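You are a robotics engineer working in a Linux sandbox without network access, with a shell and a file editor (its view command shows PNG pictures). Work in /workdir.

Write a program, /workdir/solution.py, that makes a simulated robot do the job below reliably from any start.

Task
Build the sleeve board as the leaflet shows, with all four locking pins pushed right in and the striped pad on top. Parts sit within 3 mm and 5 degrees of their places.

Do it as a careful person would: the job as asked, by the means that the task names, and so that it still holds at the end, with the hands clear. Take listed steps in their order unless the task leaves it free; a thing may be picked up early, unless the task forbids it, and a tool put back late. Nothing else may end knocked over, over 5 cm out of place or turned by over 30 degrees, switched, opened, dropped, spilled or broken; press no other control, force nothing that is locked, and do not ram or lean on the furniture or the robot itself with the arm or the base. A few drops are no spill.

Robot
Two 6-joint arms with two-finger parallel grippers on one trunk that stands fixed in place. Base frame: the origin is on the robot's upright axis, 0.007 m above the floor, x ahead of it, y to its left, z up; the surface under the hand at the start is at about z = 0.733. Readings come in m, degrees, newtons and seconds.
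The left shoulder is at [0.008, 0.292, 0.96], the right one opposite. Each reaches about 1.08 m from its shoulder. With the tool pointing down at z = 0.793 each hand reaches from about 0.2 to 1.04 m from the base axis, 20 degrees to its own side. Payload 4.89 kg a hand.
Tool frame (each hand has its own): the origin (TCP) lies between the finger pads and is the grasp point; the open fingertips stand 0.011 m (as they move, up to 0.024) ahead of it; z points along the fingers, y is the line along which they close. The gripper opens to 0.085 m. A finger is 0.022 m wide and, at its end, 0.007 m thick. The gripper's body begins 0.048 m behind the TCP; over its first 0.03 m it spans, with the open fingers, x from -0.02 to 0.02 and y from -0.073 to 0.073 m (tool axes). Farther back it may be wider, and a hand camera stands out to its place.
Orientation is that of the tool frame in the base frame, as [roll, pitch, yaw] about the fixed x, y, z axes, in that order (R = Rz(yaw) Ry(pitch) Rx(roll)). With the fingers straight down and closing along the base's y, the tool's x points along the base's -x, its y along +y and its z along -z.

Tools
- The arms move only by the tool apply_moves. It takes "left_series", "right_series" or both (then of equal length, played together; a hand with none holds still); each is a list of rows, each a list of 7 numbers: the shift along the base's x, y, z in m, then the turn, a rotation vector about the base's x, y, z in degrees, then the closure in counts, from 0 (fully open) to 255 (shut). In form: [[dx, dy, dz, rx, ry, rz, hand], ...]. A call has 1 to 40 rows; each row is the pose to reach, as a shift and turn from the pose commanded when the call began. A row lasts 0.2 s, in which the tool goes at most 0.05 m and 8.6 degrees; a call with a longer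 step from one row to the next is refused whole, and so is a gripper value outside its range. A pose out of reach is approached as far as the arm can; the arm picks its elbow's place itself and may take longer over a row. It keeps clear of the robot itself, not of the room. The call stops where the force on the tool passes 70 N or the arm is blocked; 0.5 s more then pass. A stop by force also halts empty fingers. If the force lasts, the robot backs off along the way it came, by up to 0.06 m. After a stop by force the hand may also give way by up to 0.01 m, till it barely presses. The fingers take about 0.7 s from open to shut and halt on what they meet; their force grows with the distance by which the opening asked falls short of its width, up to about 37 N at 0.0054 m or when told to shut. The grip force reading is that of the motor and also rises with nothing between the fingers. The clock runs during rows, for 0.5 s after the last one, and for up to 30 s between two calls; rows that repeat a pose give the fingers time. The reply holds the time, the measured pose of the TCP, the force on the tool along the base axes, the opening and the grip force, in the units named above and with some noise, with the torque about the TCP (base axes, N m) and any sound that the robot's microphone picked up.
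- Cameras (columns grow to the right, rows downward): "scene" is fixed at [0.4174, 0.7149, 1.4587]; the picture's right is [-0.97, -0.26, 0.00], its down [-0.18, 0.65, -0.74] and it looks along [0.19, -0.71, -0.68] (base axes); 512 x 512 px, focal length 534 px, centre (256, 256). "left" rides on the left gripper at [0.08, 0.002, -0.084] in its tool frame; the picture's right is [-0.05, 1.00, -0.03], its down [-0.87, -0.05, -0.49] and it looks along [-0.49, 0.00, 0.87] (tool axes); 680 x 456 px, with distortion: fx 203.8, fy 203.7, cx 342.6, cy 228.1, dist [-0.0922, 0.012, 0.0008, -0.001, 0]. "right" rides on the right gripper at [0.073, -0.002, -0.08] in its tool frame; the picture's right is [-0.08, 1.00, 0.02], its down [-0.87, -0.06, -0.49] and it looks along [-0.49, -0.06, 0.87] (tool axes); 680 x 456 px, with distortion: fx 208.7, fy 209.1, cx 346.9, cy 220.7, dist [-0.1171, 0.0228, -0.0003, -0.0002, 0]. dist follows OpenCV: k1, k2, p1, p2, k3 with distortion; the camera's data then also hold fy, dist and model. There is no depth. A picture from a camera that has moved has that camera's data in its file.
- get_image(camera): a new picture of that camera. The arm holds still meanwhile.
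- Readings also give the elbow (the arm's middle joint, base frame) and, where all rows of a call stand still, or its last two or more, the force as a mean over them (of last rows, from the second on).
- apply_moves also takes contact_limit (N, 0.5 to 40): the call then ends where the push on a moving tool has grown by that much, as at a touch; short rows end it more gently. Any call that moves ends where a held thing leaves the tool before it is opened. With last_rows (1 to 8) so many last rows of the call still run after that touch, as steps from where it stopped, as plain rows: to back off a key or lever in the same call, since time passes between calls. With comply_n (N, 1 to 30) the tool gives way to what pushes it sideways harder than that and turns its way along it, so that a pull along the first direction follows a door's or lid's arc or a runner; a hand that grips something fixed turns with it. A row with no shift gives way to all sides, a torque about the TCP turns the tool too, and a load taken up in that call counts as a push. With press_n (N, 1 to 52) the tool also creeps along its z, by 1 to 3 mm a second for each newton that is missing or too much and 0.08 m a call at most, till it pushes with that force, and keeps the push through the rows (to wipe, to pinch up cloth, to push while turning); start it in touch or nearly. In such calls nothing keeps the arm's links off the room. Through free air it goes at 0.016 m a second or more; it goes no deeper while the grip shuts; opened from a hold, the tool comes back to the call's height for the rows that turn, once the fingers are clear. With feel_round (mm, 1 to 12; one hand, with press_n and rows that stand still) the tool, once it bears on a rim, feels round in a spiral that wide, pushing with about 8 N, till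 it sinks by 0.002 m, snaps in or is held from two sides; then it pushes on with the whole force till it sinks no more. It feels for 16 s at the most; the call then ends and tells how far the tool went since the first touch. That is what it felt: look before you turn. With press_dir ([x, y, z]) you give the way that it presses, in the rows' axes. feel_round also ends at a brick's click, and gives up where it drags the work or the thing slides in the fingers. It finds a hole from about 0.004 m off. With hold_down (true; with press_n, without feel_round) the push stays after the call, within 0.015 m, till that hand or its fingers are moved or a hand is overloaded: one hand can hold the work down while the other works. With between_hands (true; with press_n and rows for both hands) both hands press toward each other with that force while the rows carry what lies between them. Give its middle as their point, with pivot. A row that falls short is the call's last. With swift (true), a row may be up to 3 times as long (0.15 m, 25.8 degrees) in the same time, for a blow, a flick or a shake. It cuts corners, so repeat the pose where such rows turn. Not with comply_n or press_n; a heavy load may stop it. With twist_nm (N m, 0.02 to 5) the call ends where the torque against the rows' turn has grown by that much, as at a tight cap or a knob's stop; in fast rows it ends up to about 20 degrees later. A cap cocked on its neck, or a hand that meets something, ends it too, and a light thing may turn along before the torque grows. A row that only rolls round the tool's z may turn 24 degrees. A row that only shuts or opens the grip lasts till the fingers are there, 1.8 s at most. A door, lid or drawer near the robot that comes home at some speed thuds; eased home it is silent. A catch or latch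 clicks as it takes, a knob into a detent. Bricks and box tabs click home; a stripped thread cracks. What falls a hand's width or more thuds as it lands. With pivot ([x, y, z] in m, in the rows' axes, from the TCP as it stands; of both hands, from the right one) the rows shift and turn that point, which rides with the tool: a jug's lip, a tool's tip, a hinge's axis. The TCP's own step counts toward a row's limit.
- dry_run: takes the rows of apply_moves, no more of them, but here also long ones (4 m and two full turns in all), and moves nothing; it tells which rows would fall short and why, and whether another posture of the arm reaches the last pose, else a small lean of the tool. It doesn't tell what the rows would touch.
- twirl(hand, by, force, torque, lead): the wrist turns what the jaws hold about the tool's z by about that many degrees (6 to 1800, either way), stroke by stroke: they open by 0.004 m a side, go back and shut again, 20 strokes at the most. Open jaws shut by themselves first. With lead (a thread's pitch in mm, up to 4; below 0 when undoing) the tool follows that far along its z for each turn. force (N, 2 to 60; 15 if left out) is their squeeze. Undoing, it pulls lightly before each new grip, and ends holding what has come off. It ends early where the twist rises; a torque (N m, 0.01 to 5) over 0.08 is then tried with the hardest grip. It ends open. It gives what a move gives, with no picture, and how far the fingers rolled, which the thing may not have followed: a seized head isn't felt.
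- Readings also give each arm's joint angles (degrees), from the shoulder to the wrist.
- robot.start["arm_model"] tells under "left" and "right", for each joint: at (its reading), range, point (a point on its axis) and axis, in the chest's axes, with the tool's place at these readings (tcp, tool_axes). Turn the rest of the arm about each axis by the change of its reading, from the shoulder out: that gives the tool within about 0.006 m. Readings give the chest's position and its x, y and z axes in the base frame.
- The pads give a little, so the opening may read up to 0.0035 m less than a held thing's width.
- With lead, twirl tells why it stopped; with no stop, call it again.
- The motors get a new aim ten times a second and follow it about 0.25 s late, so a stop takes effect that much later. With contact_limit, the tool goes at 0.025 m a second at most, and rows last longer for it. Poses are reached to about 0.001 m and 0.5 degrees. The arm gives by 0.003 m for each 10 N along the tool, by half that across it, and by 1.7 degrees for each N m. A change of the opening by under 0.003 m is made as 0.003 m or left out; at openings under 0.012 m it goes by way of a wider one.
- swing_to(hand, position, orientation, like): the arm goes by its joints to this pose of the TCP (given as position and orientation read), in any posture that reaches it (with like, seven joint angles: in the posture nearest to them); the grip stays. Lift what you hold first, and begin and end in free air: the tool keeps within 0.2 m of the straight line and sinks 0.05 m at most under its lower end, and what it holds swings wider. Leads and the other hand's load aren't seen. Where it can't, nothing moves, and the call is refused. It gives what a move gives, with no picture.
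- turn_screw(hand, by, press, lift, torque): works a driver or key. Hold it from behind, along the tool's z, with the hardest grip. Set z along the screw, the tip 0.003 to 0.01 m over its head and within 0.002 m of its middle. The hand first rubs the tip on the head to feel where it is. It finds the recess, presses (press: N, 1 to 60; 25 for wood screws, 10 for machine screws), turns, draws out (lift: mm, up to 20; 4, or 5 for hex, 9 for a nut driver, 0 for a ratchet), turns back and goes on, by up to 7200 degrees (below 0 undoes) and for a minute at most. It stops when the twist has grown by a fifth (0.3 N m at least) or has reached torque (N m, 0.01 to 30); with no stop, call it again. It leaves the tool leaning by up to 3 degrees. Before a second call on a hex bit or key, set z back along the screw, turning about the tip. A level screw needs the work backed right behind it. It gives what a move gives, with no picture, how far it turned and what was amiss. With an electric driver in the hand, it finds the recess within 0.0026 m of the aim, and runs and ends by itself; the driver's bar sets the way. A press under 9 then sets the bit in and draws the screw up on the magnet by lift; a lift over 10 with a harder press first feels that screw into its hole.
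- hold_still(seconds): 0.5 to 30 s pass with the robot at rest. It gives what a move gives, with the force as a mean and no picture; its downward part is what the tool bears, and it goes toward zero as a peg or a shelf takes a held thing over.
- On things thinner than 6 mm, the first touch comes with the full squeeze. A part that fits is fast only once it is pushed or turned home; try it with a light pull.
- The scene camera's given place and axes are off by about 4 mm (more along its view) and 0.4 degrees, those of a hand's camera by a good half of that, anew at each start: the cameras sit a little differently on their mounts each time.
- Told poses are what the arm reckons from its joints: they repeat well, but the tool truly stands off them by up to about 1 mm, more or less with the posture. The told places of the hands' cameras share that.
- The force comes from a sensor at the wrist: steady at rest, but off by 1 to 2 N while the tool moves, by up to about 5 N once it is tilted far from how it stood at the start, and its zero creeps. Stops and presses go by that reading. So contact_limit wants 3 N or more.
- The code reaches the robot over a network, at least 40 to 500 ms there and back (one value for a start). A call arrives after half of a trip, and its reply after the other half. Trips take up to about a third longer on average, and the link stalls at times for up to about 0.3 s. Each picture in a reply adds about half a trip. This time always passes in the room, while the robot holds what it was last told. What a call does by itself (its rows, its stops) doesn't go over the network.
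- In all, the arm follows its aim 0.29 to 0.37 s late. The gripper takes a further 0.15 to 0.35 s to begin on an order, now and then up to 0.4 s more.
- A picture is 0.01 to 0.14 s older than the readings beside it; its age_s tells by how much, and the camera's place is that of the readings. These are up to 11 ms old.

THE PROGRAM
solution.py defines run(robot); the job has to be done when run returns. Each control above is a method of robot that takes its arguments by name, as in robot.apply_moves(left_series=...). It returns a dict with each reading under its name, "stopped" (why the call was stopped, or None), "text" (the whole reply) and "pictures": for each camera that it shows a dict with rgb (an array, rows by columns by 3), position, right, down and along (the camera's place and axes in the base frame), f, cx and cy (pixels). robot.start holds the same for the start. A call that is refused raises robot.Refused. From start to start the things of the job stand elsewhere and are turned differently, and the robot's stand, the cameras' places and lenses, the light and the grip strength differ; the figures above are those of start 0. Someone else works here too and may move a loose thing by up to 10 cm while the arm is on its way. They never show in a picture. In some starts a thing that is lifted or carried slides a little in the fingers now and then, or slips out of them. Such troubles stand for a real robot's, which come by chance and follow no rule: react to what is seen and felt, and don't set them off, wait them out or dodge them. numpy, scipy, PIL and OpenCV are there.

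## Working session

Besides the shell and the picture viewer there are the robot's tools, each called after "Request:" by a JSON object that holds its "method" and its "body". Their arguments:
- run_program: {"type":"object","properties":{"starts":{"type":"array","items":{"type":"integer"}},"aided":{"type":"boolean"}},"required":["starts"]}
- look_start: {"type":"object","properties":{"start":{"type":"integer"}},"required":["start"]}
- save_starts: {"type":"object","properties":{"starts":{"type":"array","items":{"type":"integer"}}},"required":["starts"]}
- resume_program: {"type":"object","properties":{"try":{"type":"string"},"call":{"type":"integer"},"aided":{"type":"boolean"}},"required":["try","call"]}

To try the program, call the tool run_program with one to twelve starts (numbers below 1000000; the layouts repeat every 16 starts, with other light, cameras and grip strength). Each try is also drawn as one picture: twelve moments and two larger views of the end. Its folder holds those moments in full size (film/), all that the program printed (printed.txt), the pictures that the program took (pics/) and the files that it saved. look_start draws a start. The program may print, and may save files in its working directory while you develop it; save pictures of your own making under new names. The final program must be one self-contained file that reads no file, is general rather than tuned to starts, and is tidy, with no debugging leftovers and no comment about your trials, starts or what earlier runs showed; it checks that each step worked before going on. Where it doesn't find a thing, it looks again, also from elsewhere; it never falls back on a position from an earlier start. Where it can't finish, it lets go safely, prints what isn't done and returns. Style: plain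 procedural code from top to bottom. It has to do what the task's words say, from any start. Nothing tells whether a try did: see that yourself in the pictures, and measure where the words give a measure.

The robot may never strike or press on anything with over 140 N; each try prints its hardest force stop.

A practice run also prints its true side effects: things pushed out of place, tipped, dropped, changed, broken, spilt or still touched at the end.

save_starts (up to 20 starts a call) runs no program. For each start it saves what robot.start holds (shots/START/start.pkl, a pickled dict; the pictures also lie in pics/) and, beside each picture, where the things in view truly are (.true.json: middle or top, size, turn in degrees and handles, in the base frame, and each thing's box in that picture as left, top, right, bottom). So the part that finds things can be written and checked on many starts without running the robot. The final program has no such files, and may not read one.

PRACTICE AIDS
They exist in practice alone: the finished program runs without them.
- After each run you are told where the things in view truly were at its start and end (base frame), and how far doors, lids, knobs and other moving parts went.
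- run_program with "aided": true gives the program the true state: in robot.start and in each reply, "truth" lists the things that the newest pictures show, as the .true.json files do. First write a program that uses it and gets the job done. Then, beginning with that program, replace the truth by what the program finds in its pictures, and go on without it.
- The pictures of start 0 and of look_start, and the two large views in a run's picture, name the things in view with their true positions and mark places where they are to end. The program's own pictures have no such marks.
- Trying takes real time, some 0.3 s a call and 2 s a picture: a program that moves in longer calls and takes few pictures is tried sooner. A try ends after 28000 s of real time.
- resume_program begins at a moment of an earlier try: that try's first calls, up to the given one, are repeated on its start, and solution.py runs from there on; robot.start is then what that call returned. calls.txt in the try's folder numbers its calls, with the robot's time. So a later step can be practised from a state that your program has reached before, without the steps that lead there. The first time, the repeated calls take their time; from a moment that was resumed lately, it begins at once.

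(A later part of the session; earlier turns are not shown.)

View /workdir/v/a.png

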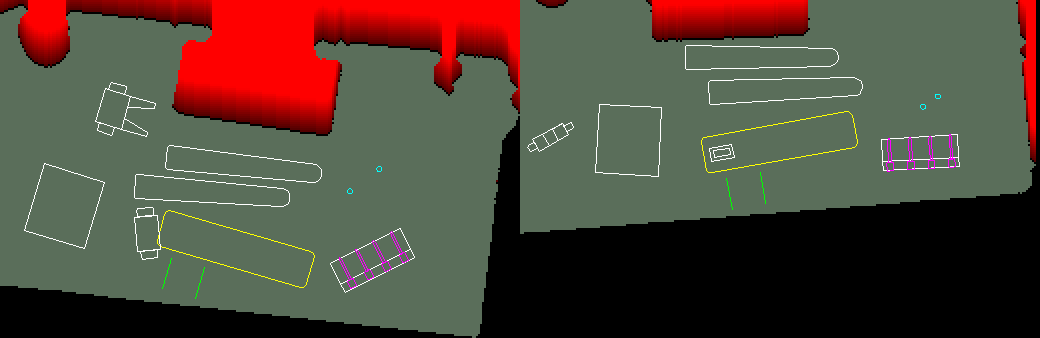

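```bash
cd /workdir; wc -l src/*; ls dev
```

```text
    23 src/00_head.py
    55 src/10_geometry.py
   112 src/20_shapes.py
   104 src/30_arms.py
   247 src/40_views.py
   429 src/50_find.py
   249 src/60_moves.py
   179 src/70_survey.py
   282 src/80_handle.py
   322 src/85_mount.py
    52 src/90_run.py
  2054 total
at.py
base0.py
bench.py
bench10.py
bench2.py
bench3.py
bench4.py
bench5.py
bench6.py
bench7.py
bench8.py
bench9.py
benchpad.py
brace.py
brace2.py
calls.py
cam.py
cases.py
drops.py
ed.py
exp1.py
exp2.py
exp3.py
exp4.py
exp5.py
fake.py
fake2.py
finds.py
geofit.py
harness.py
held.py
jumps.py
lineup.py
load.py
make.py
mont.py
pins.py
replay.py
rules.py
show.py
t1.py
t2.py
t3.py
t4.py
t5.py
t6.py
t7.py
tints.py
tints2.py
top.py
tr
traces.py
truth.py
```

```bash
cd /workdir; cat src/00_head.py src/10_geometry.py src/20_shapes.py src/30_arms.py
```

```text
"""Builds the sleeve board: base, two posts, two pins, arm board, two pins, two dowels, pad."""
import copy
import functools
import itertools

import cv2
import numpy as np
from scipy import ndimage
from scipy.spatial import ConvexHull
from scipy.spatial.distance import cdist
from scipy.spatial.transform import Rotation

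X, Y, Z = np.eye(3)
HANDS = ("left", "right")
PINS = ("pin 1", "pin 2", "pin 3", "pin 4")
DOWELS = ("dowel 1", "dowel 2")
ORDER = ("post", "knee", *PINS[:2], "arm", *PINS[2:], *DOWELS, "pad")


class Setback(Exception):
    """A step didn't work; the text tells how."""


# ---------------------------------------------------------------- geometry

def unit(v):
    v = np.asarray(v, float)
    return v / np.maximum(np.linalg.norm(v, axis=-1, keepdims=True), 1e-12)


def turn(axis, degrees):
    return Rotation.from_rotvec(np.asarray(axis, float) * np.radians(degrees)).as_matrix()


def rotvec(R):
    return Rotation.from_matrix(R).as_rotvec(degrees=True)


def frame(p=(0, 0, 0), R=np.eye(3)):
    T = np.eye(4)
    T[:3, :3], T[:3, 3] = R, p
    return T


def inverse(T):
    return frame(-T[:3, :3].T @ T[:3, 3], T[:3, :3].T)


def place(T, points):
    return np.asarray(points, float) @ T[:3, :3].T + T[:3, 3]


def shifted(T, by):
    return frame(T[:3, 3] + by, T[:3, :3])


def heading(v):
    return np.degrees(np.arctan2(v[1], v[0]))


def angle_between(a, b):
    return np.degrees(np.arccos(np.clip(unit(a) @ unit(b), -1, 1)))


def swing(a, b):
    """The smallest rotation that takes direction a to direction b."""
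    return turn(unit(np.cross(a, b)), angle_between(a, b))


def between(A, B, share):
    return frame(A[:3, 3] + share * (B - A)[:3, 3], turn(rotvec(B[:3, :3] @ A[:3, :3].T), share) @ A[:3, :3])


def apart(A, B):
    """Distance and angle between two poses."""
    return np.linalg.norm(A[:3, 3] - B[:3, 3]), np.linalg.norm(rotvec(A[:3, :3] @ B[:3, :3].T))


# ---------------------------------------------------------------- the kit
# Sizes are those of a kit of scale 1; the scale of the kit at hand is measured.
# Boards have x from the slots to the far end and z up from their underside, posts have
# their origin midway between the tenons, pins and dowels have z along their axis.

SLOTS = (-0.145, -0.060)
DOWEL_HOLES = (-0.103, 0.100)
BASE_TOP, BASE_HALF_WIDTH, BOARD = 0.023, 0.045, 0.020
SHOULDER, TENON_END = 0.042, 0.062
ARM_LEVEL = BASE_TOP + 2 * SHOULDER + 0.0008
PIN_HEAD, PIN_LENGTH = 0.020, 0.080
DOWEL_HALF = 0.013
REST_LEDGE = 0.0089


def arm_half_width(x):
    return 0.026 - 0.004 * x / 0.19


def box(xs, ys, zs):
    return np.array(list(itertools.product(xs, ys, zs)), float)


def ring(centre, a, b, radius, corners=16):
    t = np.arange(corners) * 2 * np.pi / corners
    return np.array(centre) + radius * (np.outer(np.cos(t), a) + np.outer(np.sin(t), b))


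def lathed(profile):
    return np.vstack([ring((0, 0, z), X, Y, radius, 20) for z, radius in profile])


def plank(half_widths, radii, zs, inset=0.0):
    """Corner points of a board with rounded corners; each pair is (slot end, far end)."""
    points = []
    for end, half_width, radius in zip((-1, 1), half_widths, radii):
        half_width -= end * radius * (half_widths[1] - half_widths[0]) / 0.38
        for t, side, z in itertools.product(np.linspace(0, np.pi / 2, 6), (-1, 1), zs):
            points.append((end * (0.19 - radius + (radius - inset) * np.cos(t)),
                           side * (half_width - radius + (radius - inset) * np.sin(t)), z))
    return np.array(points)


def make_shape(pieces, rims=()):
    """A shape from convex pieces and the rims of its holes, with samples along its edges."""
    hulls = [ConvexHull(piece) for piece in pieces]
    solids = [np.unique(hull.equations.round(6), axis=0) for hull in hulls]
    edges = []
    for hull, solid in zip(hulls, solids):
        for face, neighbours in enumerate(hull.neighbors):
            for corner, other in enumerate(neighbours):
                n1, n2 = hull.equations[face, :3], hull.equations[other, :3]
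                if other > face and n1 @ n2 < 0.9999:
                    a, b = hull.points[np.delete(hull.simplices[face], corner)]
                    edges.append((a, b, n1, n2, [s for s in solids if s is not solid]))
    for rim, normal in rims:
        edges += [(a, b, normal, normal, []) for a, b in zip(rim, np.roll(rim, 1, 0))]
    rows = []
    for a, b, n1, n2, others in edges:
        count = int(np.linalg.norm(b - a) / 0.0025 + 0.7)
        for t in (np.arange(count) + 0.5) / count:
            p = a + t * (b - a)
            if all((s[:, :3] @ p + s[:, 3]).max() > 1e-5 for s in others):
                rows.append([p, unit(b - a), n1, n2])
    points, along, n1, n2 = np.array(rows).transpose(1, 0, 2)
    corners = np.vstack(pieces)
    return dict(points=points, along=along, n1=n1, n2=n2, solids=solids, pieces=pieces,
                sharp=((n1 * n2).sum(1) < 0.6) | (n1 == n2).all(1), corners=corners,
                radius=np.linalg.norm(corners, axis=1).max())


def make_shapes():
    def slots(z):
        return [(box((x - 0.0204, x + 0.0204), (-0.0083, 0.0083), (z,))[[0, 1, 3, 2]], Z)
                for x in SLOTS]

    def cross_hole(x, half_width, z, radius):
        return [(ring((x, side * half_width, z), X, Z, radius, 10), side * Y) for side in (-1, 1)]

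    tenons = [np.vstack([box((-0.02, 0.02), (-0.008, 0.008), (up * SHOULDER, up * 0.058)),
                         box((-0.0186, 0.0186), (-0.0066, 0.0066), (up * TENON_END,))])
              for up in (-1, 1)]
    tenon_holes = cross_hole(0, 0.008, -0.0523, 0.0039) + cross_hole(0, 0.008, 0.0523, 0.0039)
    horns = [np.vstack([box((0.036,), (-0.016, 0.016), (up * 0.013, up * SHOULDER)),
                        box((0.100,), (-0.016, 0.016), (up * 0.031, up * SHOULDER))])
             for up in (-1, 1)]
    base_rims, arm_rims = slots(BASE_TOP), slots(BOARD)
    for x in SLOTS:
        base_rims += cross_hole(x, BASE_HALF_WIDTH, BASE_TOP - BOARD / 2, 0.0035)
        arm_rims += cross_hole(x, arm_half_width(x), BOARD / 2, 0.0035)
    arm_rims += [(ring((x, 0, BOARD), X, Y, 0.0064), Z) for x in DOWEL_HOLES]
    tapered = (0.030, 0.022), (0.006, 0.020)
    return dict(
        base=make_shape([plank((0.045, 0.045), (0.012, 0.012), (0.003, BASE_TOP))], base_rims),
        arm=make_shape([plank(*tapered, (0, BOARD))], arm_rims),
        pad=make_shape([np.vstack([plank(*tapered, (0, 0.0185)), plank(*tapered, (BOARD,), 0.0015)])]),
        post=make_shape([box((-0.028, 0.028), (-0.016, 0.016), (-SHOULDER, SHOULDER))] + tenons,
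                        tenon_holes),
        knee=make_shape([box((-0.028, 0.036), (-0.016, 0.016), (-SHOULDER, SHOULDER))]
                        + horns + tenons, tenon_holes),
        pin=make_shape([lathed([(0, 0.0073), (0.0007, 0.008), (0.0193, 0.008), (PIN_HEAD, 0.0073)]),
                        lathed([(PIN_HEAD, 0.003), (0.073, 0.003), (PIN_LENGTH, 0.001)])]),
        dowel=make_shape([lathed([(-DOWEL_HALF, 0.0044), (-0.0097, 0.006),
                                  (0.0097, 0.006), (DOWEL_HALF, 0.0044)])]),
        holder=make_shape([box((-0.0775, 0.0775), (-0.085, 0.085), (0, 0.025))]),
        rest=make_shape([box((-0.095, 0.095), (-0.017, 0.039), (0, 0.020)),
                         box((-0.095, 0.095), (-0.039, -0.017), (0, REST_LEDGE))]))


SHAPES = make_shapes()


# ---------------------------------------------------------------- the arms

UPPER_ARM, FOREARM, WRIST_SIDE, WRIST_AHEAD, TOOL_LENGTH = 0.425, 0.392, 0.134, 0.100, 0.242
JOINT_LOW = np.array([-160, -80, 12, -60, 15, -171])
JOINT_HIGH = np.array([160, 108, 160, 267, 165, 171])
LINK_RADII = np.repeat([0.062, 0.052, 0.056, 0.056, 0.050], 6)
FULL_OPENING = 0.085
HAND_EXTRAS = [box((0.060, 0.112), (-0.022, 0.022), (-0.135, -0.074)),
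               box((-0.064, -0.035), (-0.022, 0.022), (-0.135, -0.085))]
TRUNK_FRONT, TRUNK_TOP = 0.16, 0.80
OWN_SPACE = np.array([(-0.5, -0.64, 0), (0.95, 0.64, 0)])
DOWN = np.diag([-1.0, 1.0, -1.0])


def side_of(hand):
    return 1 if hand == "left" else -1


def other_hand(hand):
    return HANDS[hand == "left"]


def tool_pose(job, hand):
    reading = job["reading"]
    return frame(reading[hand + "_position"],
                 Rotation.from_euler("xyz", reading[hand + "_orientation"], degrees=True).as_matrix())


def tool_force(job, hand):
    return np.array(job["reading"][hand + "_force"])


def opening(job, hand):
    return job["reading"][hand + "_width"]


def pointing(yaw=0.0, lean=0.0):
    """Fingers down, leaning ahead (away from the camera) by lean, then turned by yaw."""
    return turn(Z, yaw) @ turn(Y, -lean) @ DOWN


def posture(job, hand, T):
    """Joint angles and link end points that bring the tool to T; None if it is out of reach."""
    mirror = np.array([1.0, -side_of(hand), 1.0])
    tool_x, tool_z = T[:3, 0] * mirror, T[:3, 2] * mirror
    wrist = (T[:3, 3] - job["shoulder"][hand]) * mirror - TOOL_LENGTH * tool_z
    spread = np.hypot(wrist[0], wrist[1])
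    if spread < 1.5 * WRIST_SIDE:
        return None
    azimuth = np.arctan2(wrist[1], wrist[0]) - np.arcsin(WRIST_SIDE / spread)
    ahead = np.array([np.cos(azimuth), np.sin(azimuth), 0])
    across = np.array([-ahead[1], ahead[0], 0])
    pitch = np.arctan2(tool_z @ ahead, -tool_z[2])
    link = np.cos(pitch) * ahead + np.sin(pitch) * Z
    knuckle = wrist - WRIST_AHEAD * link - WRIST_SIDE * across
    bend = (knuckle @ knuckle - UPPER_ARM ** 2 - FOREARM ** 2) / (2 * UPPER_ARM * FOREARM)
    if abs(bend) > 1:
        return None
    bend = np.arccos(bend)
    lift = (np.arctan2(knuckle @ ahead, knuckle[2])
            - np.arctan2(FOREARM * np.sin(bend), UPPER_ARM + FOREARM * np.cos(bend)))
    roll = np.arctan2(mirror[1] * (T[:3, 1] * mirror) @ link, -tool_x @ link)
    joints = np.degrees([azimuth, lift, bend, lift + bend + pitch,
                         np.arccos(np.clip(tool_z @ across, -1, 1)), roll])
    if (joints < JOINT_LOW).any() or (joints > JOINT_HIGH).any():
        return None
    elbow = UPPER_ARM * (np.sin(lift) * ahead + np.cos(lift) * Z)
    offset = WRIST_SIDE * across
    links = [(offset, elbow + offset), (elbow, knuckle), (knuckle, knuckle + offset),
             (knuckle + offset, wrist), (wrist, wrist + 0.07 * tool_z)]
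    return joints, np.array(links) * mirror + job["shoulder"][hand]


def fingertip(width):
    """How far the fingertips stand ahead of the TCP at this opening."""
    return np.sqrt(0.057 ** 2 - (width / 2 - 0.006) ** 2) - 0.0328


def hand_pieces(width):
    """The fingers (first two), their links and the gripper's body as boxes in the tool frame."""
    tip, y = fingertip(width), width / 2

    def taper(half, near, near_z, far, far_z):
        return np.stack([box((-half, half), near, (near_z,)), box((-half, half), far, (far_z,))],
                        1).reshape(8, 3)

    finger = [taper(0.011, (y, y + 0.015), tip - 0.038, (y, y + 0.008), tip),
              taper(0.014, (y + 0.006, y + 0.032), tip - 0.066, (y + 0.002, y + 0.022), tip - 0.036),
              taper(0.020, (0.006, y + 0.030), -0.090, (y + 0.002, y + 0.022), tip - 0.040)]
    return ([piece * (1, side, 1) for piece in finger for side in (-1, 1)]
            + [box((-0.020, 0.020), (-0.030, 0.030), (-0.075, -0.047)),
               box((-0.039, 0.039), (-0.043, 0.043), (-0.170, -0.072))])


def arm_pieces(job, hand):
    """Convex pieces in the base frame that cover an arm as it stands."""
    T = tool_pose(job, hand)
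    reached = posture(job, hand, T)
    ball = unit(box(*[(-1, 0, 1)] * 3))
    return ([place(T, piece) for piece in hand_pieces(opening(job, hand)) + HAND_EXTRAS]
            + [np.vstack([end + radius * ball for end in link])
               for link, radius in zip(reached[1] if reached else (), LINK_RADII[::6])])
```

```bash
cd /workdir; cat src/80_handle.py
```

```text
# ---------------------------------------------------------------- gripping

TIGHT = (*DOWELS, "pad")
BRACE_WIDTH = 0.014
BOARD_PINCHES = [((x, 0, BOARD / 2), closing, width) for x in (-0.008, -0.04, 0.025, -0.07, 0.055)
                 for closing, width in ((Y, 2 * arm_half_width(x)), (Z, BOARD))]
# Where the fingers can pinch each kind of part: the point, the closing direction and the width.
PINCHES = dict(
    post=[((0, 0, z), closing, width) for z in (0.01, 0.03) for closing, width in ((Y, 0.032), (X, 0.056))],
    knee=[((0.008, 0, 0.03), Y, 0.032), ((-0.01, 0, 0), Y, 0.032), ((0.05, 0, 0.03), Y, 0.032),
          ((0, 0, 0.053), X, 0.040), ((0, 0, 0.057), X, 0.040), ((0.004, 0, 0), X, 0.064)],
    arm=BOARD_PINCHES, pad=BOARD_PINCHES,
    pin=[((0, 0, 0.009), Y, 0.016), ((0, 0, 0.04), Y, 0.006)],
    dowel=[((0, 0, 0.004), Y, 0.012), ((0, 0, 0), Z, 0.026)])


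def grip_at(point, inward, closing, beyond, width):
    """The tool pose, pointing inward, whose fingertips reach so far beyond a point."""
    z, y = unit(inward), unit(closing)
    return frame(np.asarray(point) + z * (beyond - fingertip(width)), np.c_[np.cross(y, z), y, z])


def grips(job, name):
    """Ways to hold a part for putting it in: (cost, tool pose in the part's frame, width)."""
    kind, s = job["things"][name]["kind"], job["scale"]
    found = []
    for lean, flip in itertools.product(range(-50, 51, 5), (1, -1)):
        inward, corner = turn(Y, lean) @ -Z, 0.011 * abs(np.sin(np.radians(lean)))
        cost = abs(lean)
        if kind in ("post", "knee"):
            width = 0.032 * s
            T = grip_at((0.008 * (kind == "knee"), 0, SHOULDER * s - 0.012), inward, flip * Y, 0.016, width)
        elif kind in ("arm", "pad"):
            width = 2 * arm_half_width(-0.008) * s
            T = grip_at((-0.008, 0, 0.010 * s), inward, flip * Y, (0.010 * s - 0.003 - corner) / -inward[2], width)
            cost += 8 * (T[0, 0] > 0)
        elif kind == "dowel":
            width = 0.012 * s
            aside = 0.011 * np.sign(lean) * (1 - abs(lean) / 50 + inward[2])
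            T = grip_at((aside, 0, corner - 0.0035), inward, flip * Y, 0, width)
        else:
            width, cost = 0.016 * s, abs(lean - 15)
            T = grip_at((0, 0, PIN_HEAD * s - 0.0135), turn(Y, -lean) @ X, flip * Y, 0.006, width)
            if T[2, 0] > 0:
                continue
            found.append((cost + 12, backed_off(T, 0.003), width))
        found.append((cost, T, width))
    return found


def seat(job, name):
    """A part's place in the base board's frame, and the way along which it goes in."""
    kind, s = name.split()[0], job["scale"]
    if kind == "pin":
        x, upper = SLOTS[PINS.index(name) % 2], name in PINS[2:]
        side = arm_half_width(x) if upper else BASE_HALF_WIDTH
        level = ARM_LEVEL + BOARD / 2 if upper else BASE_TOP - BOARD / 2
        spot, R = (x, -side - PIN_HEAD, level), turn(Z, 90) @ turn(Y, 90)
        return frame(s * np.array(spot), R), Y * s * (PIN_LENGTH - PIN_HEAD)
    if kind == "dowel":
        spot, depth = (DOWEL_HOLES[DOWELS.index(name)], 0, ARM_LEVEL + BOARD), DOWEL_HALF
    elif kind in ("post", "knee"):
        spot, depth = (SLOTS[kind == "knee"], 0, (BASE_TOP + ARM_LEVEL) / 2), BOARD
    else:
        spot, depth = (0, 0, ARM_LEVEL + BOARD * (kind == "pad")), DOWEL_HALF if kind == "pad" else BOARD
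    return frame(s * np.array(spot)), -Z * s * depth


def goal_of(job, name):
    base = job["things"]["base"]["T"]
    T, way = seat(job, name)
    return base @ T, base[:3, :3] @ way


@functools.cache
def spins(name):
    """Turns that leave a part the same, those about its own z first."""
    kind = name.split()[0]
    about_z = range(0, 360, {"post": 180, "dowel": 30, "pin": 15}.get(kind, 360))
    over = (0, 180) if kind in ("post", "knee", "dowel") else (0,)
    return np.array([frame(R=turn(Z, angle) @ turn(X, flip)) for flip in over for angle in about_z])


def backed_off(T, distance):
    return T @ frame((0, 0, -distance))


def strain(job, hand, T):
    """How awkward a pose is for the arm, as a cost; blurred after setbacks so that tries differ."""
    joints, _ = posture(job, hand, T) or (np.zeros(6), None)
    stretch = max(35 - joints[2], 0) + max(joints[2] - 148, 0) + max(abs(joints[5]) - 150, 0)
    crossing = max(-side_of(hand) * T[1, 3] - 0.12, 0)
    return (0.3 * stretch + 0.02 * abs(joints[5]) + 0.3 * angle_between(T[:3, 2], -Z) + 60 * crossing
            + 25 * abs(T[2, 1]) + 10 * job["hindered"].count(hand) + 5 * job["setbacks"] * job["chance"].random())


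def can_take(job, hand, name, T, width, cramped=True):
    """The openings, round the part and over it, with which a hand can take it at T; None if it can't."""
    def fits(T, width, room=0.001):
        return room_for_hand(job, hand, T, width, [name]) > room

    if T[2, 2] < -0.3 and fits(T, width) and fits(shifted(T, 0.035 * Z), width):
        for more in [(0.022, 0.04)] + [(0.016, 0.016), (0.008, 0.008)] * (cramped and name in job["lost"]):
            round_it, over_it = np.minimum(np.add(width, more), FULL_OPENING)
            if fits(T, round_it) and fits(backed_off(T, 0.02), round_it) and fits(backed_off(T, 0.045), over_it, 0.004):
                return round_it, over_it
    return None


def bearing_poses(job, hand, spots, other_poses=()):
    """Poses that set the shut fingertips on one of these spots of the work (cost, x, height), the best first."""
    options = []
    for (cost, x, z), yaw, lean in itertools.product(spots, range(0, 360, 15), range(-45, 46, 15)):
        R = pointing(yaw, lean)
        spot = place(job["things"]["base"]["T"], np.array([x, 0, z]) * job["scale"])
        T = frame(spot - R @ (0.011 * np.sign(lean), 0, fingertip(0)), R)
        if posture(job, hand, T):
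            options.append((cost + strain(job, hand, T) + 0.05 * apart(T, tool_pose(job, hand))[1], T))
    return (T for _, T in sorted(options, key=lambda option: option[0])
            if all(room_between_arms(job, hand, T, 0, pose, 0.03) > (0.013 if job["load"] else 0.02) for pose in other_poses)
            and room_for_hand(job, hand, shifted(T, 0.025 * Z), 0) > 0.01)


def holding_poses(job, hand, pin, other_poses):
    """Poses that hold the work down over this pin or nearer to the board's middle, so that it can't swivel."""
    top, line = ARM_LEVEL + BOARD, SLOTS[PINS.index(pin) % 2]
    spots = [(SLOTS[0], top), (SLOTS[1], top), (-0.01, top if "arm" in job["built"] else ARM_LEVEL)]
    return bearing_poses(job, hand, [(200 * (x - line), x, z) for x, z in spots if x >= line], other_poses)


def bracing_poses(job, hand, pin, other_poses):
    """Poses that set the fingertips against the work's far side, in line with this pin; the best first."""
    base, s = job["things"]["base"]["T"], job["scale"]
    x, y, z = seat(job, pin)[0][:3, 3]
    spots = [(0, -y - PIN_HEAD * s, z)]
    if pin in PINS[:2]:
        spots += [(1500 * up, 0.016 * s, BASE_TOP * s + up) for up in (0.011, 0.018, 0.025)]
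    options = []
    for (cost, y, z), lean, aside, flip in itertools.product(spots, (0, 10, 20), range(-45, 46, 15), (1, -1)):
        R = turn(Y, aside) @ turn(X, -lean)
        T = base @ grip_at((x, y, z) + R @ (0, 0.011, 0), R @ -Z, flip * R @ X, 0, BRACE_WIDTH)
        if posture(job, hand, T):
            options.append((cost + strain(job, hand, T), T))
    return (T for _, T in sorted(options, key=lambda option: option[0])
            if all(room_between_arms(job, hand, T, BRACE_WIDTH, pose, 0.03) > 0.02 for pose in other_poses)
            and room_for_hand(job, hand, shifted(T, 0.003 * base[:3, 1]), BRACE_WIDTH) > 0.002)


def able_hands(job):
    return [hand for hand in HANDS if job["hindered"].count(hand) < 2] or HANDS


def ways_in(job, name):
    """The hands and grips that can put the part in: (cost, hand, grip, width, tool poses before and at its place)."""
    goal, way = goal_of(job, name)
    found = []
    for (cost, grip, width), hand in itertools.product(sorted(grips(job, name), key=lambda g: g[0]), able_hands(job)):
        for put in [goal @ spin @ grip for spin in spins(name)][::1 + 2 * (name in DOWELS)]:
            hover, put = shifted(put, -way - 0.02 * unit(way)), shifted(put, -0.5 * way * (name in DOWELS))
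            if put[2, 2] < -0.3 and all(room_for_hand(job, hand, T, width + 0.008, [name]) > 0.0008
                                        for T in (put, hover, between(put, hover, 0.5), backed_off(put, 0.045))):
                found.append((cost + strain(job, hand, hover), hand, grip, width, (hover, put)))
    return sorted(found, key=lambda option: option[0])


def plan_mount(job, name, ways):
    """The easiest of these ways in by which the part can be taken as it lies."""
    lying, goal = job["things"][name]["T"], goal_of(job, name)[0]
    options = [(cost + strain(job, hand, T), hand, T, width, poses)
               for cost, hand, grip, width, poses in ways
               for T in lying @ spins(name) @ grip if T[2, 2] < -0.3 and posture(job, hand, T)]
    options.sort(key=lambda option: option[0])
    takes = (option for option in options if can_take(job, option[1], name, *option[2:4]))
    for _, hand, T, width, (hover, put) in itertools.islice(takes, 25):
        plan = dict(hand=hand, grip=inverse(lying) @ T, width=width, spin=inverse(goal) @ put @ inverse(T) @ lying)
        held_down = name not in PINS or any(True for _ in holding_poses(job, other_hand(hand), name, (hover, put)))
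        if held_down and can_carry(job, name, plan, hover):
            return plan
    return None


def can_carry(job, name, plan, goal):
    """Whether there is a way to the goal for hand and part, and a place for the other hand meanwhile."""
    hand, start = plan["hand"], job["things"][name]["T"] @ plan["grip"]
    start = start if hand in job["load"] else shifted(start, 0.03 * Z)
    return (homes(job, other_hand(hand), [start, backed_off(start, 0.03), goal])[0][0] > 0.02
            and route(job, hand, start, goal, [plan["width"]] * 2, (name, inverse(plan["grip"])), alone=True))


def pinches(job, name):
    """All ways in which a hand can pick the part up as it lies: (cost, hand, grip, width)."""
    thing, s, found = job["things"][name], job["scale"], []
    weight_at = np.mean([piece.mean(0) for piece in SHAPES[thing["kind"]]["pieces"]], 0)
    for (point, closing, width), angle, spin in itertools.product(PINCHES[thing["kind"]], range(0, 360, 15), spins(name)):
        inward, up = turn(closing, angle) @ np.roll(closing, 1), (thing["T"] @ spin)[2, :3]
        if up @ inward > -0.45 or (width < 0.02 and abs(up @ closing) > 0.27):
            continue
        toward_up = np.sign(up @ np.cross(closing, inward)) * np.cross(closing, inward)
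        for (beyond, aside), flip in itertools.product(((0.012, 0), (0.006, 0), (0.002, 0), (0.002, 0.006)), (1, -1)):
            grip = spin @ grip_at(np.multiply(point, s) + aside * toward_up, inward, flip * closing, beyond, width * s)
            fingers = place(thing["T"] @ grip, hand_points(round(1000 * width * s) + 4))
            if distance_to(job, thing, fingers).min() > 0.0008:
                found += [(300 * np.linalg.norm(point - weight_at) + 1000 * (aside - beyond), hand, grip, width * s)
                          for hand in able_hands(job) if can_take(job, hand, name, thing["T"] @ grip, width * s)]
    return found


def free_places(job, name, lie, above):
    """Poses in which the part would lie free on bare table, out of the pins' way, each with a cost."""
    thing, cells = job["things"][name], grid(MAP_CELL, job["table"] + 0.012)
    x, y, _ = place(inverse(job["things"]["base"]["T"]), cells).transpose(2, 0, 1)
    free = job["bare"] & job["workplace"] & ((abs(x + 0.1) > 0.12) | (abs(y + 0.09) > 0.12))
    for other in job["things"].values():
        free &= (other is thing) | (distance_to(job, other, cells) > 0.005)
    room = MAP_CELL * ndimage.distance_transform_edt(free)
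    spots = cells[::4, ::4][free[::4, ::4]] * (1, 1, 0)
    found = []
    for yaw in range(0, 360, 15):
        R = turn(Z, yaw) @ lie
        corners = corners_of(job, dict(thing, T=frame(R=R)))
        lying = frame(np.r_[-corners.mean(0)[:2], job["table"] + above - corners[:, 2].min()], R)
        outline = place(lying, SHAPES[thing["kind"]]["points"][::7] * job["scale"])
        margins = on_map(room, spots[:, None] + outline).min(1)
        costs = (30 * np.linalg.norm((spots - middle_of(job, name))[:, :2], axis=1) - 400 * margins.clip(0, 0.07)
                 + 1000 * (margins < 0.015))
        while len(costs) and costs.min() < 500:
            best = costs.argmin()
            found.append((costs[best], shifted(lying, spots[best])))
            costs[np.linalg.norm(spots - spots[best], axis=1) < 0.09] = 1000
    return found


def moves_to_table(job, name, holds, lie, above=0.0):
    """Plans that bring the part on to or just above a free place in this lie, the easiest first."""
    now, places, options = job["things"][name]["T"], free_places(job, name, lie, above), []
    for hand in HANDS:
        upright = []
        for cost, _, grip, width in (hold for hold in holds if hold[1] == hand):
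            spin = min(spins(name), key=lambda spin: lie[2] @ (spin @ grip)[:3, 2])
            leans = [angle_between(R @ grip[:3, 2], -Z) for R in (now[:3, :3], lie @ spin[:3, :3])]
            low = place(places[0][1] @ spin @ grip, hand_points(round(1000 * width)))[:, 2].min() if places else 0
            if leans[1] < 63 and low > job["table"] + 0.001:
                upright.append((cost + 0.01 * np.square(leans).sum(), grip, width, spin))
        for cost, grip, width, spin in sorted(upright, key=lambda option: option[0])[:8]:
            options += [(cost + more + strain(job, hand, spot @ spin @ grip) + strain(job, hand, now @ grip),
                         dict(hand=hand, grip=grip, width=width, spin=np.eye(4), spot=spot @ spin))
                        for more, spot in places if posture(job, hand, spot @ spin @ grip)]
    plans = (plan for _, plan in sorted(options, key=lambda option: option[0])
             if can_take(job, plan["hand"], name, plan["spot"] @ plan["grip"], plan["width"], cramped=False)
             and room_for_thing(job, name, plan["spot"]) > 0.015)
    offered = []
    for plan in itertools.islice(plans, 400):
        if all(apart(plan["spot"], T)[0] > 0.05 or apart(plan["spot"], T)[1] > 40 for T in offered):
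            offered.append(plan["spot"])
            if can_carry(job, name, plan, shifted(plan["spot"] @ plan["grip"], 0.02 * Z)):
                yield plan


def plan_move(job, name):
    """A plan that lays the part so that it can be put in from there; failing that, a step toward it."""
    thing, holds, ways = job["things"][name], pinches(job, name), ways_in(job, name)
    lies = LIES[thing["kind"]]
    for plan in itertools.islice(moves_to_table(job, name, holds, lies[0]), 30 if ways else 0):
        if plan_mount(dict(job, things={**job["things"], name: dict(thing, T=plan["spot"])}), name, ways):
            return plan
    return next((plan for lie in lies for plan in moves_to_table(job, name, holds, lie)), None)


def blocker(job, name):
    """A loose part that has to make way before this one can be put in, if that is what it takes."""
    spots = np.array([middle_of(job, name), goal_of(job, name)[0][:3, 3]])
    loose = [other for other in ORDER if other in job["things"] and other not in (name, *job["built"])
             and distance_to(job, job["things"][other], spots).min() < 0.15]
    culprit = None
    while loose:
        cleared = dict(job, things={other: thing for other, thing in job["things"].items() if other not in loose})
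        if not plan_mount(cleared, name, ways_in(cleared, name)):
            break
        culprit = loose.pop()
    return culprit
```

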